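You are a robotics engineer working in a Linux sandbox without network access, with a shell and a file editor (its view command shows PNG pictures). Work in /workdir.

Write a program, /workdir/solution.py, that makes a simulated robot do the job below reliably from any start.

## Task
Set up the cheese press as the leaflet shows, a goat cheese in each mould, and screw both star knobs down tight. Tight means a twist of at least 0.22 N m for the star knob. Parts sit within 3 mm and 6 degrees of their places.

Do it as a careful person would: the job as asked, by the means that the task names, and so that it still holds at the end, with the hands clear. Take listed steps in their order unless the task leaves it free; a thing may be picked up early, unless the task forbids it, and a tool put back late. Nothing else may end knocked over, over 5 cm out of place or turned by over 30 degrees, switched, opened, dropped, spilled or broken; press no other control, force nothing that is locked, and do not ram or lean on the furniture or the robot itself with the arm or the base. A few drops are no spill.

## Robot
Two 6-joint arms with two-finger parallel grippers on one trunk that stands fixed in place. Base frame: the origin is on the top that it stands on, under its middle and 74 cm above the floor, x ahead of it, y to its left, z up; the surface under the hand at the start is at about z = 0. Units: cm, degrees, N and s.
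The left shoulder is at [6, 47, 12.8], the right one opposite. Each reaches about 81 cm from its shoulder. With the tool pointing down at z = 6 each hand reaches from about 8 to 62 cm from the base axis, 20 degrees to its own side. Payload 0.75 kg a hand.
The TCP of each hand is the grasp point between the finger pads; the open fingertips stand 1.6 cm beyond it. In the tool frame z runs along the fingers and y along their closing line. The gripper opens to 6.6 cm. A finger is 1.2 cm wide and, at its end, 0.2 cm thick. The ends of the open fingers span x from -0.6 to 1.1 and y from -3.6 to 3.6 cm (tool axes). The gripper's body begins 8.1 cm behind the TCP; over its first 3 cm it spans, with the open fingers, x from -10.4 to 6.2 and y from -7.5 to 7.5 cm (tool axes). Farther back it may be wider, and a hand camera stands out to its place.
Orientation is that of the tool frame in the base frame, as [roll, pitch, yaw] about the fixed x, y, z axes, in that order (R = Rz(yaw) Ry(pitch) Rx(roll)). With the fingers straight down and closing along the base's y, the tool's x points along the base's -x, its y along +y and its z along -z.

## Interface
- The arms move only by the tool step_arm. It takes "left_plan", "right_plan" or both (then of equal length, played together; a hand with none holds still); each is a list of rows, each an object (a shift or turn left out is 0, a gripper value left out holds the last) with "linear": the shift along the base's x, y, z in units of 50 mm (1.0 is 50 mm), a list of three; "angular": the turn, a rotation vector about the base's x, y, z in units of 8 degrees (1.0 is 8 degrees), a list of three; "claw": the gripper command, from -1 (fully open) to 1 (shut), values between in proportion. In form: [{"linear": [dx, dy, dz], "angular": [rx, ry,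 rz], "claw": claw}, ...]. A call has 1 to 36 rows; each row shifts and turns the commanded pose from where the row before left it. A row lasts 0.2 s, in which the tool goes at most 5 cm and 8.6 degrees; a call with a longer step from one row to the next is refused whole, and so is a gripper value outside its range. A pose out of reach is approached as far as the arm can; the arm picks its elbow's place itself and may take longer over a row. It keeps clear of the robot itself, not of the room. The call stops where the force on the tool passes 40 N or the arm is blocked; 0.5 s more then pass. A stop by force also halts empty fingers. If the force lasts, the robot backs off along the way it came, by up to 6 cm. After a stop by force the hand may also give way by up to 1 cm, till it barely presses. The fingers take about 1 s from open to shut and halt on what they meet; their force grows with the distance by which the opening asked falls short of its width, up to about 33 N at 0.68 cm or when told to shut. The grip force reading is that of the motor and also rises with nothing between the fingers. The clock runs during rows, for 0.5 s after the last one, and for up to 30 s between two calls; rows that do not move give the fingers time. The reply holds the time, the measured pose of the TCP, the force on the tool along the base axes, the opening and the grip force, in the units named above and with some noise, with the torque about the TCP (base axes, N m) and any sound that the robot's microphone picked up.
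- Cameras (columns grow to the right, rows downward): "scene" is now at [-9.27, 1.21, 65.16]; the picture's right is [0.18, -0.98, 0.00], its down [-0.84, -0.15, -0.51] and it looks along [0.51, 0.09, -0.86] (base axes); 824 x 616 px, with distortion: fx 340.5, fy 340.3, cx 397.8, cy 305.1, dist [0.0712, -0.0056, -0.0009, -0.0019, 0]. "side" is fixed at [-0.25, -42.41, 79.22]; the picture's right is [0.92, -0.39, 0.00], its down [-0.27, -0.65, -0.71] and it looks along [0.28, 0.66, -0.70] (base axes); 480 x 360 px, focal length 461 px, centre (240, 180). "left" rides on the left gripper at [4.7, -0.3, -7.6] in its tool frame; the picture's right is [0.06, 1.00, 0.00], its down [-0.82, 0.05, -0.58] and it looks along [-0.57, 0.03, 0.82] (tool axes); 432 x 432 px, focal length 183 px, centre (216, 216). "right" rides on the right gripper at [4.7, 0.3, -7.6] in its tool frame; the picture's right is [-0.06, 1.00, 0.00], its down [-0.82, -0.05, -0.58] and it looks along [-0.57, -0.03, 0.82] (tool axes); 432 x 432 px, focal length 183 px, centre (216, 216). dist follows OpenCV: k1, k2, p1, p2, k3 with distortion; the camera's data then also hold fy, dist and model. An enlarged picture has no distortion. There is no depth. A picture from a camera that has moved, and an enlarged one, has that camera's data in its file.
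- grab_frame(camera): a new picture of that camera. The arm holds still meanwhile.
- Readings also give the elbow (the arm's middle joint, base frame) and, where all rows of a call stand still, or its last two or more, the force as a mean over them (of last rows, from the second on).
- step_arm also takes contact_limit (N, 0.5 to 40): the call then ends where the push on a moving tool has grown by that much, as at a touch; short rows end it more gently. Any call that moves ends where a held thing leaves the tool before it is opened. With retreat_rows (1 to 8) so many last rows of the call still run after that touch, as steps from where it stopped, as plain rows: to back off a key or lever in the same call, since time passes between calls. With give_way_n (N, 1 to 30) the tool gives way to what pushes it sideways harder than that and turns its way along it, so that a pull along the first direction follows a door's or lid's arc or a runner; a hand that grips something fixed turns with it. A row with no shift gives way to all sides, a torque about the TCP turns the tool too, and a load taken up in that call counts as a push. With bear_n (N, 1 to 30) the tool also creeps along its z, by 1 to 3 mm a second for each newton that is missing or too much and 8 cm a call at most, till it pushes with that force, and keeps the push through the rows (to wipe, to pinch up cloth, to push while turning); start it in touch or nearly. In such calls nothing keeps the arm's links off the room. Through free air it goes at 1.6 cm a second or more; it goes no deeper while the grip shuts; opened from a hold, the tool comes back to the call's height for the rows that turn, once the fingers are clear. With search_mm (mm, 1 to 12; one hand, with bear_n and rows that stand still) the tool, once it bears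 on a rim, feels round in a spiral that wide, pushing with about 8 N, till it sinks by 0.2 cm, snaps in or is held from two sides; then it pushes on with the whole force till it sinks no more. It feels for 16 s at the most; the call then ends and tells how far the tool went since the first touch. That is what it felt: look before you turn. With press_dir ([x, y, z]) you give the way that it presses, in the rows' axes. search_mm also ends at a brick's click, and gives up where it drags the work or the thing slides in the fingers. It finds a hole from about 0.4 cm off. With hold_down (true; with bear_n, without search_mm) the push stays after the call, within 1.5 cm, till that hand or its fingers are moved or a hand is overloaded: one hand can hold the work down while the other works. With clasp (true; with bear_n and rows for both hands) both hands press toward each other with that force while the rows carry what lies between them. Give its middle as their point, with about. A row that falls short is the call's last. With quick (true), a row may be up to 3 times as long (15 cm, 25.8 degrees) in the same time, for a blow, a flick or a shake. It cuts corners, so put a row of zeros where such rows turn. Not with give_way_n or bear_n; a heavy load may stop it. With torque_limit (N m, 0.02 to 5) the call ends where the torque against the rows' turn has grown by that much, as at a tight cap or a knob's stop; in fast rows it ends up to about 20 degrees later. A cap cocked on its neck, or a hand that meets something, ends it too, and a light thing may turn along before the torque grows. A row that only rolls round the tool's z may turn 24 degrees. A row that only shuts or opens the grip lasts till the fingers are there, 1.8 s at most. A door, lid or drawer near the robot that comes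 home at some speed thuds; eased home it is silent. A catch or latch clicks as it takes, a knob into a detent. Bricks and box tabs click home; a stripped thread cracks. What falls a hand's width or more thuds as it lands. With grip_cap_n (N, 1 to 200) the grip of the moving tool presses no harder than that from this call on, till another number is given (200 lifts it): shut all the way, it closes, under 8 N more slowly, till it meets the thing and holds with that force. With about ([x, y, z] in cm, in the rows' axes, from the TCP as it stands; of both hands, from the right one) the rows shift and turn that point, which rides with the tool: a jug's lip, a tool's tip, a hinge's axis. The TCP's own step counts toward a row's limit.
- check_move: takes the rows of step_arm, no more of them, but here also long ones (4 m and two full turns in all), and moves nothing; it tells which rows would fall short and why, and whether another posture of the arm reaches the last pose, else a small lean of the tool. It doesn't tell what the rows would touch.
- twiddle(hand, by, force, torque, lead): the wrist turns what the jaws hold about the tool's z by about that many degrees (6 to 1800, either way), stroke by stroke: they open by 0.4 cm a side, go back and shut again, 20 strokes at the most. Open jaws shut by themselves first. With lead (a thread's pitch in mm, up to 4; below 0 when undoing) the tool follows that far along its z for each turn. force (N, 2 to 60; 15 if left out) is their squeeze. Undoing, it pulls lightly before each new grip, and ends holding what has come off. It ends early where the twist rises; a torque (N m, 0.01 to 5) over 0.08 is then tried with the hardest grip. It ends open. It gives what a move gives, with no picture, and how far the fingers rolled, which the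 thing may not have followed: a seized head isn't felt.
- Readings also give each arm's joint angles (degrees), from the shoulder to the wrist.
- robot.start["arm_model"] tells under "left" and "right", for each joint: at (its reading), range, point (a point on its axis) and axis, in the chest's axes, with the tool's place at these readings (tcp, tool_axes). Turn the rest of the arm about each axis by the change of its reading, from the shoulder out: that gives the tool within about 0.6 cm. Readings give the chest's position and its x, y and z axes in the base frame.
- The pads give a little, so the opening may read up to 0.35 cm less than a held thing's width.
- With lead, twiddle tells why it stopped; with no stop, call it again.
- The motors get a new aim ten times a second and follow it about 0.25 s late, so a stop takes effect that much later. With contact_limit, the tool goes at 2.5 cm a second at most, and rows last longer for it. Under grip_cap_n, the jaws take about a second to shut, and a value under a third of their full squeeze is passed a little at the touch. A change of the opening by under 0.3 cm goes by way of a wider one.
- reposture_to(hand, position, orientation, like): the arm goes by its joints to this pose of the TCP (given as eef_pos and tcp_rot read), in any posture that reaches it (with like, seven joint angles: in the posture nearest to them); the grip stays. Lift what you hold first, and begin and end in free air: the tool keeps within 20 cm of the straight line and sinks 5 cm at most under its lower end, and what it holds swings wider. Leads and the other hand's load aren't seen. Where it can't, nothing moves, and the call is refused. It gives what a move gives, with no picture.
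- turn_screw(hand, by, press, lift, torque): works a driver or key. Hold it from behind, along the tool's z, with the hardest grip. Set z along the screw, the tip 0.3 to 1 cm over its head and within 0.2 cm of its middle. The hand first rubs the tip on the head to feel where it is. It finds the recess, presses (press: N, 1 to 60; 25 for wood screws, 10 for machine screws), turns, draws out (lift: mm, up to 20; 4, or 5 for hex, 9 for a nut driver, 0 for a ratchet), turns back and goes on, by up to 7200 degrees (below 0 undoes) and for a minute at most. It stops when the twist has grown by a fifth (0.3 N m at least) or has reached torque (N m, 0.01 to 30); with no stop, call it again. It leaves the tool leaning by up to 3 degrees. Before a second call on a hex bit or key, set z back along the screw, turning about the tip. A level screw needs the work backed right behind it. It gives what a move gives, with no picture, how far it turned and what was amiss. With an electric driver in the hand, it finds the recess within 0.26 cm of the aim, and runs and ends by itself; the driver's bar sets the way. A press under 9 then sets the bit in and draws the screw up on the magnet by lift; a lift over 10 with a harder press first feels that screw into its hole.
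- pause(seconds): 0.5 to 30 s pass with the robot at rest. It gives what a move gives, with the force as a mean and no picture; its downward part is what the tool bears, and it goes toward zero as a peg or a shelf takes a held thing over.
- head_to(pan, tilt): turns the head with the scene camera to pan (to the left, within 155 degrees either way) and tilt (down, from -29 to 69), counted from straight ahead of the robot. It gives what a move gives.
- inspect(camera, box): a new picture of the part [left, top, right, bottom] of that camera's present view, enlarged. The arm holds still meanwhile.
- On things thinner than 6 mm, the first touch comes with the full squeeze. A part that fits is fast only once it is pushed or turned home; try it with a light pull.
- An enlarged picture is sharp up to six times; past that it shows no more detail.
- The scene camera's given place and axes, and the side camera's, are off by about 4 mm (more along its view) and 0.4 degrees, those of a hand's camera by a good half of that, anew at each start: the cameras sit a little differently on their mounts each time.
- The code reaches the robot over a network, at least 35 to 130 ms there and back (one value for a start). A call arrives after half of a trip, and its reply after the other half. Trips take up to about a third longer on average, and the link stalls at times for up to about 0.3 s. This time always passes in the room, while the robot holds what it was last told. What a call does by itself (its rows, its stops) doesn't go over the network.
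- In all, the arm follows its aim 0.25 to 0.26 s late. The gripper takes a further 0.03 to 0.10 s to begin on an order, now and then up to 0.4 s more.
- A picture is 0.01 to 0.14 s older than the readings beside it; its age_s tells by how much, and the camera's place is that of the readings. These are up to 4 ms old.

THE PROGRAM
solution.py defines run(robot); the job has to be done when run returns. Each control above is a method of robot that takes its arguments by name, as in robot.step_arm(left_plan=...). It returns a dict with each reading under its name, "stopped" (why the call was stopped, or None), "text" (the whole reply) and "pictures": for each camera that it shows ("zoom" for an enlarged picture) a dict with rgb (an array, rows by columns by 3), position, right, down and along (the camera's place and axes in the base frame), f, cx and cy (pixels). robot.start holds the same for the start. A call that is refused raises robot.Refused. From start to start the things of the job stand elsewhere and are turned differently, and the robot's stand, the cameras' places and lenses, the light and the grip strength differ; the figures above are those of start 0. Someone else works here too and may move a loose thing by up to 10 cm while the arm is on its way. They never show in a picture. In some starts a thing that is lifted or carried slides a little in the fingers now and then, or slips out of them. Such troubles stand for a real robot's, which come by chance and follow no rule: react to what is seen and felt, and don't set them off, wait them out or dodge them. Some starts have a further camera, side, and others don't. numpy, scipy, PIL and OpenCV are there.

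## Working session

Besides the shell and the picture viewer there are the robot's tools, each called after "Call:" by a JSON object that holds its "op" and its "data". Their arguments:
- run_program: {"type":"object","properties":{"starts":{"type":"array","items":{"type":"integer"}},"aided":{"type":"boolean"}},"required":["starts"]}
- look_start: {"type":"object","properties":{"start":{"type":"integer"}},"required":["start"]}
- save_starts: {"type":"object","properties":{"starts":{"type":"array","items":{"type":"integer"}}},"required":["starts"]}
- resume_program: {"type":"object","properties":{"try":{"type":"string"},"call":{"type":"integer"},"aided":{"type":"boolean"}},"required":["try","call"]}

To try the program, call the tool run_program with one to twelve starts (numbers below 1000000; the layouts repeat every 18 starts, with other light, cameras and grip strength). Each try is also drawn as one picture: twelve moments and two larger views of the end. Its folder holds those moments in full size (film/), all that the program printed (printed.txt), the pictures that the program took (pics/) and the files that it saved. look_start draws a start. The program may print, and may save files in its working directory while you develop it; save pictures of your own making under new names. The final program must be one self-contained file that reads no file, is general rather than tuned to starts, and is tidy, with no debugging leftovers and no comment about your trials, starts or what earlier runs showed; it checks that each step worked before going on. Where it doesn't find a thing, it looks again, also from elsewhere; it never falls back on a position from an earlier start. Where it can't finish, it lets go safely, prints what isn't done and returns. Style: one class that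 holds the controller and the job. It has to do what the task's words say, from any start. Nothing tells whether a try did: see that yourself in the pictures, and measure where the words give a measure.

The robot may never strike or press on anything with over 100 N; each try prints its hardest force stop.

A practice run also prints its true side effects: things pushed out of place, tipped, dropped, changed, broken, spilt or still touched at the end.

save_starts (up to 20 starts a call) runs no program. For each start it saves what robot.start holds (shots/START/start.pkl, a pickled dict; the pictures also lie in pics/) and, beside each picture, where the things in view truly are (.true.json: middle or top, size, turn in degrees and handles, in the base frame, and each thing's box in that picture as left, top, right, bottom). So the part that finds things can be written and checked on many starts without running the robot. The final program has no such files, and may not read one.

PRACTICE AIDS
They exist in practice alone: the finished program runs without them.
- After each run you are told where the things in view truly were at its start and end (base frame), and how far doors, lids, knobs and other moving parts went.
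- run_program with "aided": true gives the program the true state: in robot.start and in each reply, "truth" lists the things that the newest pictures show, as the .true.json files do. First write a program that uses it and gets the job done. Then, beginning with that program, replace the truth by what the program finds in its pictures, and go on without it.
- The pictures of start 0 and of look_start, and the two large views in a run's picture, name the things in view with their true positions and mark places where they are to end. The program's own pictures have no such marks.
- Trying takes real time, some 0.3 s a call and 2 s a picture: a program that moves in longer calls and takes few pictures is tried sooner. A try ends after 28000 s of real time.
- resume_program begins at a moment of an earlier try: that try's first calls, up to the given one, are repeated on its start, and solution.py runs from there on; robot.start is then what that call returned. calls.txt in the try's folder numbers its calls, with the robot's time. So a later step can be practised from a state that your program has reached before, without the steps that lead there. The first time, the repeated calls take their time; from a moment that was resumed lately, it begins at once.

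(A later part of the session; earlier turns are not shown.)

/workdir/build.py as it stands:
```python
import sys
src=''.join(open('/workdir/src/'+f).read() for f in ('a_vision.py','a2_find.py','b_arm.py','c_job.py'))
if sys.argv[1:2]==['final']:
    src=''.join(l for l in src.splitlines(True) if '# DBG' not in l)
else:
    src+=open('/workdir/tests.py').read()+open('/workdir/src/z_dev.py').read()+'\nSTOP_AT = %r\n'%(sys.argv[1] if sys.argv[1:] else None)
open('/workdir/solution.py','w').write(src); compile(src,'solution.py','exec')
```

```bash
cd /workdir && cut -c1-200 runs/023_start60/log.txt | grep -v -E "lower|via|steer" | head -30; ls runs/023_start60/ov | tr '\n' ' '
```

```text
  51   93 ======== checkpoint bar
  54   98 mount left [-0.12 -0.07  0.51  0.    0.    0.  ] 0.93
  55   98    look left [-0.7  -0.41 -0.09 -2.35 -0.27  2.14] [0.8] kno:1.00 fol:0.78 fol:0.83 che:0.97 che:1.00 che:0.92 mou:0.53 mou:0.90 mou:0.81 boa:0.98 pla:0.79 bas:0.85
  58  104    look left [-0.29  0.13 -0.41  0.19  0.23 -0.04] [0.87] col:0.94 col:0.94 pla:0.80
  58  104    stray bar 0.99 [43.54  0.52  1.73] [ 0.98 -0.2   0.01]
  62  113    look left [ 0.02  0.02  0.02 -0.08 -0.03  0.04] [0.89] [-0.03  0.01  0.03 -0.26  0.18 -0.11] *bar:1.00 col:0.92 col:0.90 pla:0.80
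  63  114 ======== checkpoint bar
  63  114 way out bar left cost 2.5 [43.51  0.53  3.45] [ 3.9  -2.25  0.  ] [ 0.18 -0.18 -0.97]
  66  128    look left [-0.02  0.06 -0.07 -0.03 -0.04  0.01] [0.84] [ 0.02  0.03  0.03  0.75 -0.14  0.24] *bar:1.00 col:0.90 col:0.87 col:0.91 pla:0.92
  73  138   slid [ 3.99 -2.37 -1.83] [-4.4, 5.1, 0.3]
  74  139 MISHAP no way is free for the left arm
Trouble: no way is free for the left arm.
  76  145 MISHAP no way is free for the left arm
Trouble: no way is free for the left arm.
  78  151 MISHAP no way is free for the left arm
Trouble: no way is free for the left arm.
  84  168    press [-0.   -0.    0.    0.    0.   -0.01] [ 0.01 -0.   -0.01  0.01  0.01 -0.  ] 0.98 0.82
  84  168 survey {} bas(16.8,6.0):0.82 pla(32.2,2.2):0.98 boa(28.2,35.3):0.64 mou(28.7,26.0):0.93 mou(17.7,26.3):0.83 mou(35.9,26.5):0.81 che(28.2,35.4):0.97 che(36.2,35.5):0.98 che(20.2,35.2):0.96 fo
  85  170 ======== checkpoint bar
  85  170 plan bar loose right cost 3.6 [44.84 -0.42] yaw 80 [ 0.41 -0.08 -0.91] 
  88  178    look right [-0.02  0.    0.    0.05  0.1   0.01] [0.91] [ 0.11  0.19  0.    0.    0.   -0.09] *bar:0.97 col:1.00 col:1.00 kno:0.63 spr:0.95 pla:1.00
  91  179    look right [ 0.02  0.03 -0.05  0.09 -0.04  0.06] [0.84] [-0.04 -0.03  0.    0.    0.    0.02] *bar:0.98 col:0.96 col:1.00 kno:0.69 spr:1.00
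 101  188   gripped bar 3.44 21.0
 104  189     in hand [ 0.05 -0.05 -0.03 -0.15 -0.39 -0.13] 0.98 111
END 104 189.3
0055_0.jpg 0055_0.pkl 0058_0.jpg 0058_0.pkl 0062_0.jpg 0062_0.pkl 0066_0.jpg 0066_0.pkl 0084_0.jpg 0084_0.pkl 0084_1.jpg 0084_1.pkl 0088_0.jpg 0088_0.pkl 0091_0.jpg 0091_0.pkl 0104_0.jpg 0104_0.pkl 
```

```bash
cd /workdir && cat > tests.py <<'E'
TESTS={80:dict(drops=[('plate',1,(-3,8.75,2.5,0))]),
81:dict(drops=[('plate',1,(-3,7.0,3.2,3))]),
82:dict(drops=[('plate',1,(-2,9.0,3.0,10))]),
}
E
python3 build.py; cp -r src src_024; (OMP_NUM_THREADS=1 timeout 500 python3 mock.py 4 | tail -5)
```

```text
  mock: pick 19 knob [-0.11 -0.01  1.29]
  mock: table knob [30.43 -0.   -0.02] -0.03 0.2
  mock: pick 20 knob [-0.1  -0.    1.08]
  mock: pick 21 knob [-0.12  0.01  1.13]
done 1120.20000000007 142.07984900474548
```

Call:
{"op": "run_program", "data": {"starts": [71,72,73,74,75,76,77,78,79,80,81,82]}}

```text
start 71: the program ran to its end; ended at 1295 s after 1183 calls; force stops 0; side effects: none; picture: runs/024_start71/film.png
truly, at the start (base frame, cm): press base middle [22.6, 0.8, 9.4], turned -91.0 degrees; drain plate middle [34.0, -1.6, 1.5], turned -88.0 degrees; cheese mould middle [21.2, 21.8, 2.8], turned -90.0 degrees; goat cheese middle [21.4, 35.6, 3.1], turned -88.0 degrees; follower middle [20.4, 49.4, 2.0], turned -113.0 degrees; cheese mould middle [28.5, 26.2, 2.8], turned -82.0 degrees; goat cheese middle [29.4, 35.9, 3.1], turned -88.0 degrees; follower middle [27.5, 47.5, 2.0], turned -88.0 degrees; cheese mould middle [41.0, 25.1, 2.8], turned -83.0 degrees; goat cheese middle [37.4, 36.3, 3.1], turned -88.0 degrees; follower middle [34.4, 50.6, 2.0], turned -86.0 degrees; press bar middle [47.0, 4.5, 0.8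], turned -90.0 degrees; spring collar middle [33.5, -18.4, 0.4], turned -109.0 degrees; spring collar middle [41.2, 3.6, 0.4], turned -80.0 degrees; spring middle [30.9, 20.2, 1.8], turned -60.0 degrees; spring collar middle [41.8, -1.1, 0.4], turned -91.0 degrees
truly, at the end (base frame, cm): press base middle [23.0, 0.8, 9.4], turned -89.0 degrees; drain plate middle [23.0, 0.7, 3.9], turned -89.0 degrees; cheese mould middle [22.9, 7.4, 5.5], turned -119.0 degrees; goat cheese middle [23.0, 7.5, 5.0], turned -113.0 degrees; follower middle [22.9, 7.4, 8.9], turned 127.0 degrees; cheese mould middle [22.9, 0.8, 5.5], turned -126.0 degrees; goat cheese middle [23.0, 0.7, 5.0], turned -115.0 degrees; follower middle [23.0, -5.8, 8.9], turned -160.0 degrees; cheese mould middle [23.0, -5.8, 5.5], turned -97.0 degrees; goat cheese middle [23.0, -5.7, 5.0], turned -148.0 degrees; follower middle [22.9, 0.8, 8.9], turned 153.0 degrees; press bar middle [23.0, 0.8, 11.7], turned -89.0 degrees; spring collar middle [23.2, -12.8, 12.9], turned -67.0 degrees; spring collar middle [22.8, 14.3, 17.3], turned -93.0 degrees; spring middle [22.9, 14.3, 15.1], turned -104.0 degrees; spring collar middle [23.2, -12.8, 17.3], turned -98.0 degrees

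start 72: the program ran to its end; ended at 1372 s after 1207 calls; force stops 0; side effects: none; picture: runs/024_start72/film.png
truly, at the start (base frame, cm): press base middle [19.7, 5.5, 9.4], turned -80.0 degrees; drain plate middle [34.2, -1.7, 1.5], turned -90.0 degrees; cheese mould middle [10.8, 29.1, 2.8], turned -74.0 degrees; goat cheese middle [22.7, 36.6, 3.1], turned -92.0 degrees; follower middle [20.2, 46.2, 2.0], turned -99.0 degrees; cheese mould middle [28.9, 26.7, 2.8], turned -84.0 degrees; goat cheese middle [30.7, 36.4, 3.1], turned -92.0 degrees; follower middle [27.7, 45.9, 2.0], turned -78.0 degrees; cheese mould middle [36.3, 24.8, 2.8], turned -91.0 degrees; goat cheese middle [38.7, 36.2, 3.1], turned -92.0 degrees; follower middle [38.7, 47.2, 2.0], turned -85.0 degrees; press bar middle [46.3, 4.5, 0.8], turned -92.0 degrees; spring collar middle [38.2, -16.7, 0.4], turned -108.0 degrees; spring collar middle [40.7, 3.9, 0.4], turned -96.0 degrees; spring middle [37.2, 16.7, 1.8], turned -79.0 degrees; spring collar middle [40.9, -1.2, 0.4], turned -99.0 degrees
truly, at the end (base frame, cm): press base middle [19.4, 5.5, 9.4], turned -81.0 degrees; drain plate middle [19.4, 5.6, 3.9], turned -81.0 degrees; cheese mould middle [18.4, 12.2, 5.5], turned -21.0 degrees; goat cheese middle [20.4, -0.7, 5.0], turned -140.0 degrees; follower middle [18.4, 12.1, 8.9], turned -153.0 degrees; cheese mould middle [20.5, -0.8, 5.5], turned -73.0 degrees; goat cheese middle [18.4, 12.2, 5.0], turned -113.0 degrees; follower middle [19.5, 5.7, 8.9], turned -145.0 degrees; cheese mould middle [19.5, 5.7, 5.5], turned -112.0 degrees; goat cheese middle [19.4, 5.8, 5.0], turned -145.0 degrees; follower middle [20.6, -0.8, 8.9], turned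 -166.0 degrees; press bar middle [19.5, 5.4, 11.7], turned -81.0 degrees; spring collar middle [21.4, -7.8, 12.9], turned -74.0 degrees; spring collar middle [17.4, 18.9, 17.3], turned -135.0 degrees; spring middle [17.4, 18.9, 15.1], turned -116.0 degrees; spring collar middle [21.4, -7.9, 17.3], turned -90.0 degrees

start 73: the program ran to its end; ended at 1223 s after 1194 calls; force stops 0; side effects: none; picture: runs/024_start73/film.png
truly, at the start (base frame, cm): press base middle [20.8, 1.6, 9.4], turned -95.0 degrees; drain plate middle [33.8, -5.1, 1.5], turned -86.0 degrees; cheese mould middle [17.3, 22.6, 2.8], turned -89.0 degrees; goat cheese middle [19.7, 36.2, 3.1], turned -90.0 degrees; follower middle [21.6, 49.6, 2.0], turned -101.0 degrees; cheese mould middle [25.3, 26.8, 2.8], turned -93.0 degrees; goat cheese middle [27.7, 36.2, 3.1], turned -90.0 degrees; follower middle [29.0, 45.4, 2.0], turned -72.0 degrees; cheese mould middle [32.9, 26.3, 2.8], turned -111.0 degrees; goat cheese middle [35.7, 36.1, 3.1], turned -90.0 degrees; follower middle [40.9, 45.9, 2.0], turned -103.0 degrees; press bar middle [46.3, 4.1, 0.8], turned -92.0 degrees; spring collar middle [40.5, -10.1, 0.4], turned -92.0 degrees; spring collar middle [40.9, 3.0, 0.4], turned -84.0 degrees; spring middle [35.2, 17.3, 1.8], turned -68.0 degrees; spring collar middle [40.7, -2.9, 0.4], turned -85.0 degrees
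truly, at the end (base frame, cm): press base middle [20.2, 2.2, 9.4], turned -92.0 degrees; drain plate middle [20.2, 2.1, 3.9], turned -92.0 degrees; cheese mould middle [20.4, 8.8, 5.5], turned -46.0 degrees; goat cheese middle [20.2, 8.8, 5.0], turned -107.0 degrees; follower middle [20.3, 8.8, 8.9], turned -179.0 degrees; cheese mould middle [20.3, 2.3, 5.5], turned -100.0 degrees; goat cheese middle [19.8, -4.2, 5.0], turned -137.0 degrees; follower middle [20.2, 2.2, 8.9], turned -150.0 degrees; cheese mould middle [19.9, -4.4, 5.5], turned -127.0 degrees; goat cheese middle [20.2, 2.4, 5.0], turned -147.0 degrees; follower middle [20.0, -4.4, 8.9], turned 178.0 degrees; press bar middle [20.2, 2.2, 11.7], turned -92.0 degrees; spring collar middle [19.7, -11.2, 12.9], turned -70.0 degrees; spring collar middle [20.6, 15.7, 17.3], turned -55.0 degrees; spring middle [19.7, -11.4, 15.1], turned -71.0 degrees; spring collar middle [19.7, -11.3, 17.3], turned -57.0 degrees

start 74: the program ran to its end; ended at 1315 s after 1192 calls; force stops 0; side effects: none; picture: runs/024_start74/film.png
truly, at the start (base frame, cm): press base middle [17.2, 5.8, 9.4], turned -80.0 degrees; drain plate middle [33.3, -4.4, 1.5], turned -85.0 degrees; cheese mould middle [15.6, 30.3, 2.8], turned -112.0 degrees; goat cheese middle [26.9, 35.2, 3.1], turned -87.0 degrees; follower middle [20.3, 46.5, 2.0], turned -92.0 degrees; cheese mould middle [28.0, 26.6, 2.8], turned -90.0 degrees; goat cheese middle [34.9, 35.7, 3.1], turned -87.0 degrees; follower middle [30.2, 47.5, 2.0], turned -96.0 degrees; cheese mould middle [37.6, 26.1, 2.8], turned -86.0 degrees; goat cheese middle [42.9, 36.1, 3.1], turned -87.0 degrees; follower middle [37.4, 47.7, 2.0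], turned -67.0 degrees; press bar middle [46.2, 5.4, 0.8], turned -89.0 degrees; spring collar middle [40.8, -9.3, 0.4], turned -109.0 degrees; spring collar middle [40.7, 3.2, 0.4], turned -69.0 degrees; spring middle [37.9, 14.8, 1.8], turned -103.0 degrees; spring collar middle [40.9, -3.5, 0.4], turned -90.0 degrees
truly, at the end (base frame, cm): press base middle [16.3, 5.6, 9.4], turned -83.0 degrees; drain plate middle [16.2, 5.7, 3.8], turned -83.0 degrees; cheese mould middle [17.1, -0.7, 5.5], turned -90.0 degrees; goat cheese middle [17.0, -0.8, 5.0], turned -137.0 degrees; follower middle [15.4, 12.1, 8.9], turned -146.0 degrees; cheese mould middle [16.2, 5.6, 5.5], turned -98.0 degrees; goat cheese middle [15.4, 12.1, 5.0], turned -127.0 degrees; follower middle [17.1, -0.7, 8.9], turned -180.0 degrees; cheese mould middle [15.4, 12.2, 5.5], turned -110.0 degrees; goat cheese middle [16.1, 5.5, 5.0], turned -162.0 degrees; follower middle [16.1, 5.5, 8.9], turned -130.0 degrees; press bar middle [16.2, 5.7, 11.7], turned -82.0 degrees; spring collar middle [18.1, -7.8, 12.9], turned -43.0 degrees; spring collar middle [14.5, 19.1, 17.3], turned -75.0 degrees; spring middle [18.1, -7.7, 15.1], turned -60.0 degrees; spring collar middle [18.1, -7.8, 17.3], turned -68.0 degrees

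start 75: the program ran to its end; ended at 1246 s after 1190 calls; force stops 0; side effects: none; picture: runs/024_start75/film.png
truly, at the start (base frame, cm): press base middle [17.5, 4.7, 9.4], turned -108.0 degrees; drain plate middle [33.5, 0.4, 1.5], turned -87.0 degrees; cheese mould middle [18.3, 26.1, 2.8], turned -88.0 degrees; goat cheese middle [20.5, 36.0, 3.1], turned -90.0 degrees; follower middle [20.0, 45.3, 2.0], turned -52.0 degrees; cheese mould middle [26.3, 27.0, 2.8], turned -85.0 degrees; goat cheese middle [28.5, 36.0, 3.1], turned -90.0 degrees; follower middle [30.0, 47.2, 2.0], turned -87.0 degrees; cheese mould middle [36.3, 26.1, 2.8], turned -96.0 degrees; goat cheese middle [36.5, 36.0, 3.1], turned -90.0 degrees; follower middle [39.5, 49.0, 2.0], turned -112.0 degrees; press bar middle [46.8, 1.9, 0.8], turned -90.0 degrees; spring collar middle [37.3, -15.2, 0.4], turned -95.0 degrees; spring collar middle [41.4, 3.4, 0.4], turned -99.0 degrees; spring middle [40.3, 15.4, 1.8], turned -86.0 degrees; spring collar middle [41.1, -2.6, 0.4], turned -104.0 degrees
truly, at the end (base frame, cm): press base middle [17.6, 4.7, 9.4], turned -109.0 degrees; drain plate middle [17.6, 4.8, 3.9], turned -109.0 degrees; cheese mould middle [19.7, 11.1, 5.5], turned -138.0 degrees; goat cheese middle [19.9, 11.0, 5.0], turned -139.0 degrees; follower middle [19.8, 11.1, 8.9], turned -116.0 degrees; cheese mould middle [17.5, 4.9, 5.5], turned -134.0 degrees; goat cheese middle [17.7, 5.0, 5.0], turned -136.0 degrees; follower middle [15.4, -1.3, 8.9], turned 164.0 degrees; cheese mould middle [15.4, -1.3, 5.5], turned -130.0 degrees; goat cheese middle [15.6, -1.2, 5.0], turned -158.0 degrees; follower middle [17.5, 5.0, 8.9],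 turned 170.0 degrees; press bar middle [17.5, 4.6, 11.7], turned -109.0 degrees; spring collar middle [13.2, -8.1, 12.9], turned -69.0 degrees; spring collar middle [22.0, 17.5, 17.3], turned -151.0 degrees; spring middle [13.2, -8.2, 15.1], turned -105.0 degrees; spring collar middle [13.2, -8.2, 17.3], turned -93.0 degrees

start 76: the program ran to its end; ended at 1257 s after 1174 calls; force stops 0; side effects: none; picture: runs/024_start76/film.png
truly, at the start (base frame, cm): press base middle [17.6, 2.6, 9.4], turned -87.0 degrees; drain plate middle [30.7, -5.6, 1.5], turned -88.0 degrees; cheese mould middle [17.7, 23.5, 2.8], turned -83.0 degrees; goat cheese middle [18.0, 35.8, 3.1], turned -91.0 degrees; follower middle [20.8, 48.4, 2.0], turned -82.0 degrees; cheese mould middle [28.9, 26.3, 2.8], turned -83.0 degrees; goat cheese middle [26.0, 35.7, 3.1], turned -91.0 degrees; follower middle [28.6, 44.8, 2.0], turned -118.0 degrees; cheese mould middle [36.5, 26.6, 2.8], turned -90.0 degrees; goat cheese middle [34.0, 35.5, 3.1], turned -91.0 degrees; follower middle [40.2, 45.2, 2.0], turned -82.0 degrees; press bar middle [46.7, 4.1, 0.8], turned -89.0 degrees; spring collar middle [38.7, -12.9, 0.4], turned -113.0 degrees; spring collar middle [39.4, 1.5, 0.4], turned -110.0 degrees; spring middle [37.2, 17.8, 1.8], turned -102.0 degrees; spring collar middle [41.2, -6.3, 0.4], turned -98.0 degrees
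truly, at the end (base frame, cm): press base middle [17.7, 2.6, 9.4], turned -89.0 degrees; drain plate middle [17.7, 2.6, 3.9], turned -88.0 degrees; cheese mould middle [17.5, 9.3, 5.5], turned -7.0 degrees; goat cheese middle [17.7, 2.8, 5.0], turned -128.0 degrees; follower middle [17.5, 9.4, 8.9], turned -140.0 degrees; cheese mould middle [17.9, -3.9, 5.5], turned -83.0 degrees; goat cheese middle [17.8, -3.8, 5.0], turned -136.0 degrees; follower middle [17.6, 2.6, 8.9], turned 168.0 degrees; cheese mould middle [17.7, 2.6, 5.5], turned -122.0 degrees; goat cheese middle [17.5, 9.5, 5.0], turned -116.0 degrees; follower middle [17.9, -3.9, 8.9], turned -154.0 degrees; press bar middle [17.6, 2.6, 11.7], turned -88.0 degrees; spring collar middle [18.0, -11.0, 12.9], turned -66.0 degrees; spring collar middle [17.3, 16.1, 17.3], turned -95.0 degrees; spring middle [18.0, -11.1, 15.1], turned -102.0 degrees; spring collar middle [18.0, -11.1, 17.3], turned -54.0 degrees

start 77: the program ran to its end; ended at 1325 s after 1242 calls; force stops 0; side effects: none; picture: runs/024_start77/film.png
truly, at the start (base frame, cm): press base middle [19.4, 1.6, 9.4], turned -83.0 degrees; drain plate middle [33.5, -1.3, 1.5], turned -88.0 degrees; cheese mould middle [17.0, 25.5, 2.8], turned -123.0 degrees; goat cheese middle [20.5, 36.0, 3.1], turned -90.0 degrees; follower middle [22.0, 46.2, 2.0], turned -89.0 degrees; cheese mould middle [28.4, 27.0, 2.8], turned -77.0 degrees; goat cheese middle [28.5, 36.0, 3.1], turned -90.0 degrees; follower middle [29.7, 45.6, 2.0], turned -88.0 degrees; cheese mould middle [35.8, 22.5, 2.8], turned -88.0 degrees; goat cheese middle [36.5, 36.0, 3.1], turned -90.0 degrees; follower middle [46.9, 42.8, 2.0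], turned -88.0 degrees; press bar middle [46.0, -2.2, 0.8], turned -89.0 degrees; spring collar middle [34.1, -20.5, 0.4], turned -120.0 degrees; spring collar middle [40.8, 3.3, 0.4], turned -90.0 degrees; spring middle [39.5, 12.7, 1.8], turned -98.0 degrees; spring collar middle [40.6, -3.5, 0.4], turned -94.0 degrees
truly, at the end (base frame, cm): press base middle [19.0, 1.5, 9.4], turned -85.0 degrees; drain plate middle [19.0, 1.5, 3.8], turned -85.0 degrees; cheese mould middle [18.3, 8.1, 5.5], turned -132.0 degrees; goat cheese middle [18.3, 8.3, 5.0], turned -99.0 degrees; follower middle [18.9, 1.7, 8.9], turned 173.0 degrees; cheese mould middle [19.6, -5.0, 5.5], turned -73.0 degrees; goat cheese middle [19.5, -4.9, 5.0], turned -127.0 degrees; follower middle [19.6, -5.0, 8.9], turned -172.0 degrees; cheese mould middle [18.9, 1.6, 5.5], turned -98.0 degrees; goat cheese middle [18.8, 1.5, 5.0], turned -135.0 degrees; follower middle [18.3, 8.2, 8.9], turned -143.0 degrees; press bar middle [19.0, 1.6, 11.7], turned -85.0 degrees; spring collar middle [20.3, -11.9, 12.9], turned -62.0 degrees; spring collar middle [17.7, 14.9, 17.3], turned -115.0 degrees; spring middle [17.8, 15.0, 15.1], turned -138.0 degrees; spring collar middle [20.3, -11.9, 17.3], turned -63.0 degrees

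start 78: the program ran to its end; ended at 697 s after 439 calls; force stops 0; side effects: none; picture: runs/024_start78/film.png
truly, at the start (base frame, cm): press base middle [17.4, 5.9, 9.4], turned -89.0 degrees; drain plate middle [32.9, 2.2, 1.5], turned -100.0 degrees; cheese mould middle [18.2, 26.3, 2.8], turned -87.0 degrees; goat cheese middle [20.6, 35.1, 3.1], turned -88.0 degrees; follower middle [19.4, 44.6, 2.0], turned -109.0 degrees; cheese mould middle [29.2, 26.1, 2.8], turned -84.0 degrees; goat cheese middle [28.6, 35.4, 3.1], turned -88.0 degrees; follower middle [28.5, 45.4, 2.0], turned -113.0 degrees; cheese mould middle [36.5, 26.6, 2.8], turned -90.0 degrees; goat cheese middle [36.6, 35.6, 3.1], turned -88.0 degrees; follower middle [47.6, 41.1, 2.0], turned -103.0 degrees; press bar middle [46.1, -0.6, 0.8], turned -90.0 degrees; spring collar middle [34.5, -20.8, 0.4], turned -65.0 degrees; spring collar middle [40.9, 2.5, 0.4], turned -90.0 degrees; spring middle [40.5, 15.4, 1.8], turned -94.0 degrees; spring collar middle [40.8, -5.4, 0.4], turned -88.0 degrees
truly, at the end (base frame, cm): press base middle [17.4, 5.9, 9.4], turned -89.0 degrees; drain plate middle [17.4, 5.9, 3.9], turned -89.0 degrees; cheese mould middle [17.3, 12.5, 5.6], turned -36.0 degrees; goat cheese middle [20.6, 24.5, 2.1], turned 8.0 degrees; follower middle [19.4, 44.6, 2.0], turned -109.0 degrees; cheese mould middle [17.5, -0.7, 5.6], turned -120.0 degrees; goat cheese middle [17.4, -0.6, 5.1], turned -128.0 degrees; follower middle [28.5, 45.4, 2.0], turned -113.0 degrees; cheese mould middle [17.5, 6.0, 5.6], turned -116.0 degrees; goat cheese middle [17.6, 6.0, 5.1], turned -147.0 degrees; follower middle [47.6, 41.1, 2.0], turned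 -103.0 degrees; press bar middle [46.1, -0.6, 0.8], turned -90.0 degrees; spring collar middle [34.5, -20.8, 0.4], turned -65.0 degrees; spring collar middle [40.9, 2.5, 0.4], turned -90.0 degrees; spring middle [40.5, 15.4, 1.8], turned -94.0 degrees; spring collar middle [40.8, -5.4, 0.4], turned -88.0 degrees

start 79: the program ran to its end; ended at 1206 s after 1201 calls; force stops 0; side effects: none; picture: runs/024_start79/film.png
truly, at the start (base frame, cm): press base middle [18.1, 4.7, 9.4], turned -103.0 degrees; drain plate middle [33.2, 1.6, 1.5], turned -95.0 degrees; cheese mould middle [14.7, 26.8, 2.8], turned -104.0 degrees; goat cheese middle [24.2, 35.5, 3.1], turned -87.0 degrees; follower middle [14.8, 35.8, 2.0], turned -77.0 degrees; cheese mould middle [29.1, 26.3, 2.8], turned -93.0 degrees; goat cheese middle [32.2, 35.9, 3.1], turned -87.0 degrees; follower middle [20.5, 47.0, 2.0], turned -90.0 degrees; cheese mould middle [39.8, 26.3, 2.8], turned -98.0 degrees; goat cheese middle [40.2, 36.4, 3.1], turned -87.0 degrees; follower middle [36.3, 46.6, 2.0], turned -76.0 degrees; press bar middle [47.0, 4.5, 0.8], turned -90.0 degrees; spring collar middle [39.3, -15.7, 0.4], turned -73.0 degrees; spring collar middle [40.5, 3.2, 0.4], turned -86.0 degrees; spring middle [36.8, 17.4, 1.8], turned -119.0 degrees; spring collar middle [41.5, -6.1, 0.4], turned -78.0 degrees
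truly, at the end (base frame, cm): press base middle [18.1, 4.5, 9.4], turned -106.0 degrees; drain plate middle [18.0, 4.5, 3.9], turned -105.0 degrees; cheese mould middle [19.7, 11.0, 5.5], turned -89.0 degrees; goat cheese middle [17.8, 4.6, 5.0], turned -130.0 degrees; follower middle [19.7, 11.0, 8.9], turned -93.0 degrees; cheese mould middle [17.9, 4.6, 5.5], turned -121.0 degrees; goat cheese middle [19.7, 11.1, 5.0], turned -131.0 degrees; follower middle [18.0, 4.6, 8.9], turned -121.0 degrees; cheese mould middle [16.4, -1.9, 5.5], turned -128.0 degrees; goat cheese middle [16.4, -1.9, 5.0], turned -148.0 degrees; follower middle [16.4, -1.8, 8.9], turned -151.0 degrees; press bar middle [18.1, 4.6, 11.7], turned -106.0 degrees; spring collar middle [14.5, -8.4, 12.9], turned -39.0 degrees; spring collar middle [21.7, 17.6, 17.3], turned -129.0 degrees; spring middle [21.7, 17.6, 15.1], turned -129.0 degrees; spring collar middle [14.5, -8.5, 17.3], turned -15.0 degrees

start 80: the program ran to its end; ended at 1269 s after 1211 calls; force stops 0; side effects: none; picture: runs/024_start80/film.png
truly, at the start (base frame, cm): press base middle [16.9, 3.4, 9.4], turned -74.0 degrees; drain plate middle [33.0, 0.2, 1.5], turned -94.0 degrees; cheese mould middle [16.7, 26.0, 2.8], turned -65.0 degrees; goat cheese middle [19.0, 36.3, 3.1], turned -89.0 degrees; follower middle [20.3, 46.6, 2.0], turned -64.0 degrees; cheese mould middle [25.5, 26.5, 2.8], turned -69.0 degrees; goat cheese middle [27.0, 36.5, 3.1], turned -89.0 degrees; follower middle [28.7, 45.3, 2.0], turned -94.0 degrees; cheese mould middle [34.4, 26.5, 2.8], turned -97.0 degrees; goat cheese middle [35.0, 36.7, 3.1], turned -89.0 degrees; follower middle [37.0, 49.8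, 2.0], turned -118.0 degrees; press bar middle [46.5, -0.2, 0.8], turned -91.0 degrees; spring collar middle [29.6, -21.0, 0.4], turned -103.0 degrees; spring collar middle [40.2, 3.6, 0.4], turned -81.0 degrees; spring middle [39.6, 15.4, 1.8], turned -123.0 degrees; spring collar middle [40.7, -1.5, 0.4], turned -90.0 degrees
truly, at the end (base frame, cm): press base middle [15.9, 3.2, 9.4], turned -75.0 degrees; drain plate middle [15.9, 3.3, 3.8], turned -75.0 degrees; cheese mould middle [16.0, 3.4, 5.5], turned -111.0 degrees; goat cheese middle [16.0, 3.4, 5.0], turned -120.0 degrees; follower middle [14.2, 9.8, 8.9], turned -139.0 degrees; cheese mould middle [17.5, -3.0, 5.5], turned -144.0 degrees; goat cheese middle [17.6, -3.0, 5.0], turned -130.0 degrees; follower middle [15.9, 3.5, 8.9], turned -169.0 degrees; cheese mould middle [14.1, 9.8, 5.5], turned -176.0 degrees; goat cheese middle [14.0, 9.7, 5.0], turned 177.0 degrees; follower middle [17.5, -3.0, 8.9], turned 167.0 degrees; press bar middle [15.9, 3.2, 11.7], turned -75.0 degrees; spring collar middle [19.4, -9.8, 12.9], turned -44.0 degrees; spring collar middle [12.5, 16.3, 17.3], turned -125.0 degrees; spring middle [19.4, -9.9, 15.1], turned -97.0 degrees; spring collar middle [19.4, -9.8, 17.3], turned -122.0 degrees

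start 81: the program ran to its end; ended at 729 s after 337 calls; force stops 0; side effects: none; picture: runs/024_start81/film.png
truly, at the start (base frame, cm): press base middle [20.5, 5.4, 9.4], turned -95.0 degrees; drain plate middle [33.2, -2.2, 1.5], turned -92.0 degrees; cheese mould middle [8.6, 15.8, 2.8], turned -107.0 degrees; goat cheese middle [19.1, 36.0, 3.1], turned -89.0 degrees; follower middle [19.7, 49.9, 2.0], turned -103.0 degrees; cheese mould middle [26.9, 26.1, 2.8], turned -93.0 degrees; goat cheese middle [27.1, 36.2, 3.1], turned -89.0 degrees; follower middle [28.7, 47.9, 2.0], turned -86.0 degrees; cheese mould middle [35.8, 25.7, 2.8], turned -80.0 degrees; goat cheese middle [35.1, 36.4, 3.1], turned -89.0 degrees; follower middle [46.1, 41.9, 2.0], turned -109.0 degrees; press bar middle [47.0, 0.0, 0.8], turned -93.0 degrees; spring collar middle [37.5, -16.8, 0.4], turned -60.0 degrees; spring collar middle [40.7, 3.8, 0.4], turned -94.0 degrees; spring middle [38.4, 14.2, 1.8], turned -90.0 degrees; spring collar middle [40.1, -1.5, 0.4], turned -84.0 degrees
truly, at the end (base frame, cm): press base middle [20.5, 5.4, 9.4], turned -95.0 degrees; drain plate middle [20.5, 5.4, 3.9], turned -95.0 degrees; cheese mould middle [0.1, 21.1, 2.8], turned -110.0 degrees; goat cheese middle [19.1, 36.0, 3.1], turned -89.0 degrees; follower middle [19.7, 49.9, 2.0], turned -103.0 degrees; cheese mould middle [26.9, 26.1, 2.8], turned -93.0 degrees; goat cheese middle [27.1, 36.2, 3.1], turned -89.0 degrees; follower middle [28.7, 47.9, 2.0], turned -86.0 degrees; cheese mould middle [19.9, -1.1, 5.6], turned -99.0 degrees; goat cheese middle [35.1, 36.4, 3.1], turned -89.0 degrees; follower middle [46.1, 41.9, 2.0], turned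 -109.0 degrees; press bar middle [47.0, 0.0, 0.8], turned -93.0 degrees; spring collar middle [37.5, -16.8, 0.4], turned -60.0 degrees; spring collar middle [40.7, 3.8, 0.4], turned -94.0 degrees; spring middle [38.4, 14.2, 1.8], turned -90.0 degrees; spring collar middle [40.1, -1.5, 0.4], turned -84.0 degrees

start 82: the program ran to its end; ended at 1564 s after 1473 calls; force stops 0; side effects: none; picture: runs/024_start82/film.png
truly, at the start (base frame, cm): press base middle [20.0, 4.7, 9.4], turned -98.0 degrees; drain plate middle [34.1, 0.3, 1.5], turned -91.0 degrees; cheese mould middle [16.1, 25.5, 2.8], turned -86.0 degrees; goat cheese middle [21.3, 36.7, 3.1], turned -91.0 degrees; follower middle [10.4, 35.1, 2.0], turned -76.0 degrees; cheese mould middle [26.9, 25.7, 2.8], turned -82.0 degrees; goat cheese middle [29.3, 36.6, 3.1], turned -91.0 degrees; follower middle [28.1, 45.4, 2.0], turned -73.0 degrees; cheese mould middle [35.4, 25.3, 2.8], turned -111.0 degrees; goat cheese middle [37.3, 36.4, 3.1], turned -91.0 degrees; follower middle [37.8, 49.0, 2.0], turned -118.0 degrees; press bar middle [47.5, 3.3, 0.8], turned -90.0 degrees; spring collar middle [34.9, -20.0, 0.4], turned -82.0 degrees; spring collar middle [42.3, 3.6, 0.4], turned -100.0 degrees; spring middle [43.1, 14.6, 1.8], turned -76.0 degrees; spring collar middle [29.7, -16.1, 0.4], turned -122.0 degrees
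truly, at the end (base frame, cm): press base middle [19.7, 4.3, 9.4], turned -99.0 degrees; drain plate middle [19.8, 4.2, 3.9], turned -100.0 degrees; cheese mould middle [19.8, 4.3, 5.5], turned -65.0 degrees; goat cheese middle [18.7, -2.3, 5.0], turned -141.0 degrees; follower middle [18.6, -2.4, 8.9], turned 34.0 degrees; cheese mould middle [18.6, -2.4, 5.5], turned -137.0 degrees; goat cheese middle [21.1, 10.8, 5.0], turned -128.0 degrees; follower middle [19.8, 4.2, 8.9], turned -147.0 degrees; cheese mould middle [21.0, 10.8, 5.5], turned -137.0 degrees; goat cheese middle [19.9, 4.2, 5.0], turned -151.0 degrees; follower middle [21.0, 10.7, 8.9], turned 173.0 degrees; press bar middle [19.7, 4.4, 11.7], turned -99.0 degrees; spring collar middle [17.5, -9.0, 12.9], turned -43.0 degrees; spring collar middle [22.0, 17.6, 12.9], turned -157.0 degrees; spring middle [17.5, -9.2, 15.1], turned -79.0 degrees; spring collar middle [17.5, -9.1, 17.3], turned -71.0 degrees
```

```bash
cd /workdir; for s in 71 72 73 74 75 76 77 79 80 82; do echo "== $s"; grep -E "MISHAP|DROP|way out|slid|BLOCKED|lay aside|NOLOOK" runs/024_start$s/log.txt | cut -c1-130 | head -14; grep -E " knob (left|right) turns" runs/024_start$s/log.txt | tail -2 | tr '\n' ' '; grep -c probe runs/024_start$s/log.txt; done
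```

```text
== 71
 616  628 MISHAP the spring is not where it was
 898  908   BLOCKED knob (0, 0, 0) z 0.0 left 0.34
1174 1270   knob left turns 6.26 2 1175 1271   knob right turns 6.01 2 4
== 72
  47   55   BLOCKED plate (0, 0, 0) z 0.1 left 0.89
 156  169 MISHAP the mould is not where it was
 448  508   BLOCKED follower (0, 0, 0) z 0.6 left 0.57
 528  577   BLOCKED bar (0, 0, 0) z 2.0 left 0.37
1198 1345   knob left turns 6.17 2 1199 1348   knob right turns 6.06 2 4
== 73
 478  465   BLOCKED bar (0, 0, 0) z 6.8 left 0.81
1185 1196   knob left turns 6.22 2 1186 1199   knob right turns 6.05 2 4
== 74
 313  328    NOLOOK left [ 0.03  0.    0.01 -0.05 -0.03  0.02] [0.3, 0.3] [ 0.2  -0.18  0.    0.    0.    0.  ] *fol:0.00 fol:1.00
 313  328 MISHAP the follower is not where it was
1183 1288   knob left turns 5.85 2 1184 1290   knob right turns 6.06 2 4
== 75
1181 1220   knob left turns 6.16 2 1182 1222   knob right turns 6.04 2 4
== 76
1165 1229   knob left turns 6.19 2 1166 1232   knob right turns 6.06 2 4
== 77
 691  697 MISHAP the spring is not where it was
1215 1283   knob right turns 5.71 2 1234 1301   knob left turns 5.91 2 4
== 79
  54   55 MISHAP the plate does not sit in its place
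1192 1181   knob left turns 6.21 2 1193 1183   knob right turns 6.05 2 4
== 80
  31   40 DROP plate [25.02  8.35  2.54]
  33   44 MISHAP the plate has slipped out of the fingers
  40   58 way out plate left cost 0.0 [24.97  8.16  0.42] [ 5.2 -3.   0. ] [ 0. -0. -1.]
  54   82   slid [ 4.55 -2.9  -0.34] [-6.5, 8.4, 6.9]
1202 1242   knob left turns 5.85 2 1203 1244   knob right turns 6.05 2 4
== 82
  32   42 DROP plate [28.89  4.29  3.07]
  34   45 MISHAP the plate has slipped out of the fingers
  41   58 way out plate left cost 0.0 [29.25  4.48  0.42] [ 3.  -5.2  0. ] [ 0. -0. -1.]
  57   85   slid [ 2.84 -4.98 -0.26] [-7.3, 11.9, 7.7]
 407  430    NOLOOK left [ 0.16  0.08  0.53 -1.17 -1.01 -0.14] [0.2, 0.2] [-0.1 -0.2  0.   0.   0.   0. ] *fol:0.00 boa:0.46 bar:0
 407  430 MISHAP the follower is not where it was
 546  562   BLOCKED bar (0, 0, 0) z 4.4 left 0.49
 556  569   BLOCKED bar (0, 0, 0) z 4.1 left 0.70
 569  578   BLOCKED bar (0, 0.12, 0) z 4.0 left 0.81
 584  589   BLOCKED bar (0, -0.12, 0) z 4.0 left 0.79
 594  595   BLOCKED bar (0.12, 0, 0) z 4.0 left 0.84
 603  601   BLOCKED bar (-0.12, 0, 0) z 4.0 left 0.73
 613  608   BLOCKED bar (0, 0, 0.4) z 4.0 left 0.82
 626  617   BLOCKED bar (0, 0, -0.4) z 4.0 left 0.81
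1464 1538   knob left turns 6.35 2 1465 1540   knob right turns 6.05 2 4
```

```bash
cd /workdir && grep -v -E "steer|lower|via|Trouble| press " runs/024_start78/log.txt | awk '$1>=235' | cut -c1-165 | head -90
```

```text
 235  240     in hand [ 0.02 -0.    0.01  0.2   0.49 -0.  ] 0.8 133
 235  240   sunk cheese (0, 0, 0) z 3.0 left -0.20
 239  243    look left [ 0.   -0.01  0.01  0.09 -0.13 -0.05] [0.78] [-0.04 -0.26 -0.03 -4.49 -0.4   0.02] *che:0.88 col:0.83 col:0.90 mou:0.67 mou:0.82 pla:0.91 bas:
 239  243   examine cheese True free 0.88 dz -0.03 tilt 4.5 seated 0.91 [-0.1   0.09]
 240  245 ======== checkpoint cheese
 240  245 plan cheese loose left cost 0.0 [36.59 35.7 ] yaw -15 [ 0.  0. -1.] 
 243  251    look left [-0.02 -0.01 -0.05 -0.17 -0.01 -0.09] [0.79] [-0.05 -0.05  0.    0.    0.    0.  ] *che:0.95 kno:0.58 kno:0.79 fol:0.96 fol:1.00 boa:1.00
 246  252    look left [-0.06 -0.02 -0.02  0.07 -0.15  0.02] [0.91] [-0.04  0.    0.    0.    0.    0.  ] *che:0.97 kno:0.70 fol:0.92 boa:0.96
 254  261   gripped cheese 4.17 4.7
 257  262     in hand [ 0.06  0.04  0.16 -0.27  0.52  0.  ] 0.9 133
 259  267     in hand [ 0.01  0.   -0.01  0.01  0.49  0.  ] 0.91 66
 259  267    look left [ 0.06  0.   -0.03 -0.08  0.14  0.03] [0.81] mou:0.84 col:0.81 kno:0.65 mou:0.89 mou:0.64 pla:0.82 bas:0.91
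 263  270     in hand [-0.    0.    0.   -0.03 -0.04  0.  ] 0.92 132
 263  270    look left [ 0.02 -0.03  0.01  0.09  0.   -0.06] [0.81] mou:0.86 col:0.86 kno:0.74 mou:0.95 mou:0.53 pla:0.93 bas:0.87
 274  278     in hand [ 0.   -0.    0.    0.03  0.01 -0.  ] 0.87 132
 274  278   sunk cheese (0, 0, 0) z 4.4 left -0.11
 279  280     in hand [-0.06  0.01  0.   -0.19 -1.8  -0.  ] 0.81 134
 279  280   sunk cheese (0, 0, 0) z 3.0 left -0.15
 283  283    look left [-0.02 -0.02  0.03  0.03 -0.02  0.07] [0.86] [ 0.06 -0.39 -0.15 -5.78  2.96  0.07] *che:0.79 mou:0.74 che:0.81 mou:0.80 mou:0.90 pla:0.92 bas:
 283  283   examine cheese True free 0.79 dz -0.15 tilt 6.5 seated 0.79 [0.08 0.04]
 284  285 ======== checkpoint cheese
 284  285 plan cheese loose left cost 0.0 [20.52 35.38] yaw -45 [ 0.  0. -1.] 
 287  291    look left [-0.07 -0.02  0.03  0.04 -0.01 -0.03] [0.77] [ 0.01 -0.08  0.    0.    0.    0.  ] *che:0.97 kno:0.83 fol:0.78 fol:0.84 boa:1.00 bar:0.83
 290  292    look left [-0.01 -0.01 -0.01 -0.08  0.02  0.02] [0.88] [-0.01  0.04  0.    0.    0.    0.  ] *che:0.98 kno:0.76 fol:0.90 fol:1.00 boa:0.99 bar:0.81
 299  302   gripped cheese 4.2 4.4
 302  303     in hand [ 0.1   0.03  0.11 -0.03  1.19  0.  ] 0.9 134
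     <303 step_arm: heard: thud | stopped in row 12 (left hand): the held thing left the tool; the commanded pose is now the measured one>
 303  306 MISHAP the cheese has slipped out of the fingers
 309  316    stray cheese 0.84 [16.67 -0.76  9.82] [-0.42  0.36  0.83]
 309  316 survey {} bas(17.3,6.1):0.79 bar(45.8,-0.5):0.96 boa(28.5,35.4):0.66 fol(28.4,45.5):0.92 fol(19.3,44.7):0.92 fol(47.4,41.1):0.91 spr(40.3,15.4):0.94 spr(42
 310  329 ======== checkpoint cheese
 313  335 mount right [-0.04 -0.05  0.26  0.    0.    0.  ] 0.97
 314  335    look right [ 0.25 -0.36 -0.35 -3.19 -1.1   0.2 ] [0.88] col:0.83 col:0.95 mou:0.92 mou:0.83 boa:1.00 bar:0.98 pla:0.92 bas:0.85
 317  340    look right [ 0.19  0.    0.09 -0.24 -0.13 -0.09] [0.75] mou:0.81 col:0.90 kno:0.90 che:0.65 che:0.60 mou:0.89 mou:0.91 boa:0.91 pla:0.81 bas:0.73
 317  340    stray cheese 0.71 [16.8  -0.4  10.29] [-0.4   0.56  0.73]
 321  347    look right [-0.01  0.02  0.02  0.01 -0.01  0.01] [0.77] [ 0.01  0.3  -0.21 -1.74  9.84 -1.26] *che:0.51 mou:0.91 col:0.94 kno:0.93 che:0.83 mou:0.95 mou
 322  350 ======== checkpoint cheese
 322  350 plan cheese stray left cost 0.8 [17.57 -1.16] yaw -85 [ 0.  0. -1.] 
 326  364    look left [-0.02 -0.05 -0.1  -0.32  0.08 -0.1 ] [0.94] [  0.94  -0.27  -0.79   0.72 -19.82  -3.97] *che:0.55 col:1.00 col:0.95 mou:1.00 bar:1.00 bas:0.8
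 326  364 MISHAP the cheese is not where it was
 331  376    gone cheese [18.51 -1.43  7.9 ] 0.23
 331  376    stray cheese 0.82 [16.94 -0.3   9.56] [-0.44 -0.03  0.9 ]
 331  376 survey {} bas(17.3,6.1):0.80 bar(45.8,-0.5):0.95 boa(28.5,35.4):0.68 fol(28.4,45.5):0.95 fol(19.3,44.7):0.95 fol(47.4,41.1):0.86 spr(40.3,15.4):0.90 spr(42
 332  388 ======== checkpoint cheese
 335  395    look right [ 0.01 -0.02 -0.04 -0.04 -0.05  0.08] [0.79] mou:0.76 col:0.83 kno:0.90 che:0.57 che:0.82 mou:0.86 mou:0.94 boa:0.92 pla:0.88 bas:0.79
 335  395    stray cheese 0.9 [17.34 -0.95  8.98] [-0.23 -0.06  0.97]
 339  403    look right [ 0.01  0.05  0.01  0.02 -0.02 -0.  ] [0.76] [ 0.16  0.12 -0.11  3.85 -0.49  0.91] *che:0.76 mou:0.77 col:0.86 kno:0.88 che:0.91 mou:0.97 mou
 340  405 ======== checkpoint cheese
 340  405 plan cheese stray left cost 2.2 [17.94 -0.71] yaw -105 [ 0.17  0.   -0.98] 
 344  419    look left [-0.04  0.05 -0.06  0.06 -0.    0.23] [0.79] [-0.15  0.74 -0.4  -3.48  4.88 -0.61] *che:0.73 col:0.87 col:0.95 che:0.63 mou:0.89 mou:1.00 bar:
 344  419 MISHAP the cheese is not where it was
 349  431    gone cheese [17.79  0.03  6.62] 0.39
 349  431    stray cheese 0.87 [16.67 -0.82  9.74] [-0.41  0.4   0.82]
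 349  431 survey {} bas(17.3,6.1):0.79 bar(45.8,-0.5):0.95 boa(28.5,35.4):0.65 fol(28.4,45.5):0.94 fol(19.3,44.7):0.98 fol(47.4,41.1):0.89 spr(40.3,15.4):0.91 spr(42
 350  444 ======== checkpoint cheese
 353  451    look right [ 0.    0.   -0.01  0.01  0.04 -0.01] [0.76] mou:0.74 col:0.90 kno:0.90 che:0.75 che:0.81 mou:0.82 mou:0.91 boa:0.92 pla:0.85 bas:0.67
 353  451    stray cheese 0.77 [17.09 -0.24  9.93] [-0.24  0.51  0.83]
 357  458    look right [ 0.01  0.01  0.02 -0.02  0.07  0.06] [0.75] [-0.    0.02  0.27 -3.98  5.48 -1.14] *che:0.54 mou:0.86 col:0.89 kno:0.91 che:0.88 mou:0.97 mou
 358  460 ======== checkpoint cheese
 358  460 plan cheese stray left cost 0.2 [17.53 -1.18] yaw -76 [ 0.  0. -1.] 
 362  474    look left [-0.02 -0.09 -0.04  0.05  0.13 -0.28] [0.91] [ 0.46 -0.07 -0.64 -2.75 -8.04  0.52] *che:0.58 col:1.00 mou:1.00 bar:1.00 pla:0.69 bas:0.87
 365  476    look left [ 0.02 -0.1  -0.03 -0.01  0.09  0.12] [0.85] [-0.07 -0.31 -0.11 -6.87 -0.27  0.25] *che:0.38 col:0.92 col:1.00 mou:0.52 mou:0.67 bar:0.96 pla:
 365  476 MISHAP the cheese is not where it was
 370  488    gone cheese [18.   -1.26  7.99] 0.23
 370  488    stray cheese 0.78 [16.55 -0.34  9.72] [-0.35  0.01  0.94]
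 370  488 survey {} bas(17.3,6.1):0.79 bar(45.8,-0.5):0.93 boa(28.5,35.4):0.65 fol(28.4,45.5):0.92 fol(19.3,44.7):0.98 fol(47.4,41.1):0.89 spr(40.3,15.4):0.90 spr(42
 371  500 ======== checkpoint cheese
 374  507    look right [-0.    0.    0.01 -0.03 -0.    0.02] [0.76] mou:0.76 col:0.73 kno:0.88 che:0.65 che:0.75 mou:0.84 mou:0.93 boa:0.89 pla:0.84 bas:0.68
 374  507    stray cheese 0.89 [17.31 -0.97  9.09] [-0.21 -0.07  0.97]
 378  515    look right [ 0.    0.   -0.02 -0.08  0.01  0.06] [0.76] [ 0.15  0.   -0.22  0.59 -0.1   0.12] *che:0.76 mou:0.78 col:0.83 kno:0.90 che:0.88 mou:0.92 mou
 379  518 ======== checkpoint cheese
 379  518 plan cheese stray left cost 1.5 [17.86 -0.83] yaw -114 [ 0.17  0.   -0.98] 
 383  531    look left [0.01 0.14 0.1  0.22 0.07 0.02] [0.79] [ 0.15  0.5  -0.35 -8.75  0.83 -0.56] *che:0.75 col:1.00 che:0.76 mou:0.78 mou:1.00 bar:1.00 pla:0.84 b
 387  534    look left [-0.03 -0.09 -0.    0.14 -0.07 -0.13] [0.74] [-0.25  0.31 -0.63  2.33  2.1   0.31] *che:0.73 col:1.00 che:0.83 mou:0.74 mou:0.97 pla:0.89 bas:
 387  534 MISHAP the cheese is not where it was
 392  546    gone cheese [17.76 -0.03  6.03] 0.49
 392  546    stray cheese 0.79 [16.54 -0.35  9.72] [-0.35  0.02  0.94]
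 392  546 survey {} bas(17.3,6.1):0.78 bar(45.8,-0.5):0.93 boa(28.5,35.4):0.64 fol(28.4,45.5):0.95 fol(19.3,44.7):0.98 fol(47.4,41.1):0.90 spr(40.3,15.4):0.90 spr(42
 393  558 ======== checkpoint cheese
 396  565    look right [ 0.   -0.01 -0.02  0.04 -0.04  0.  ] [0.81] mou:0.74 col:0.92 kno:0.90 che:0.61 che:0.79 mou:0.87 mou:0.94 boa:0.91 pla:0.90 bas:0.74
 396  565    stray cheese 0.7 [16.89 -0.47 10.13] [-0.37  0.18  0.91]
 400  573    look right [-0.05  0.01  0.02  0.03  0.01 -0.06] [0.77] [-0.13 -0.05  0.09 -3.24 10.72 -0.08] *che:0.59 mou:0.77 col:0.92 kno:0.91 che:0.83 mou:0.97 mou
 401  575 ======== checkpoint cheese
 401  575 plan cheese stray left cost 0.0 [17.46 -0.87] yaw -82 [ 0.  0. -1.] 
 405  589    look left [-0.03 -0.1   0.02 -0.06  0.17  0.08] [0.84] [  0.24   0.62   0.48 -10.55 -14.76   2.45] *che:0.63 col:0.94 col:1.00 che:0.99 mou:0.86 bar:1.0
 405  589 MISHAP the cheese is not where it was
 410  600    gone cheese [17.71 -0.25  8.97] 0.2
 410  600    stray cheese 0.79 [16.68 -0.32  9.56] [-0.38  0.    0.93]
 410  600 survey {} bas(17.3,6.1):0.79 bar(45.7,-0.5):0.93 boa(28.5,35.4):0.62 fol(28.3,45.5):0.94 fol(19.3,44.7):0.98 fol(47.3,41.1):0.86 spr(40.2,15.4):0.90 spr(42
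 411  615 ======== checkpoint cheese
```

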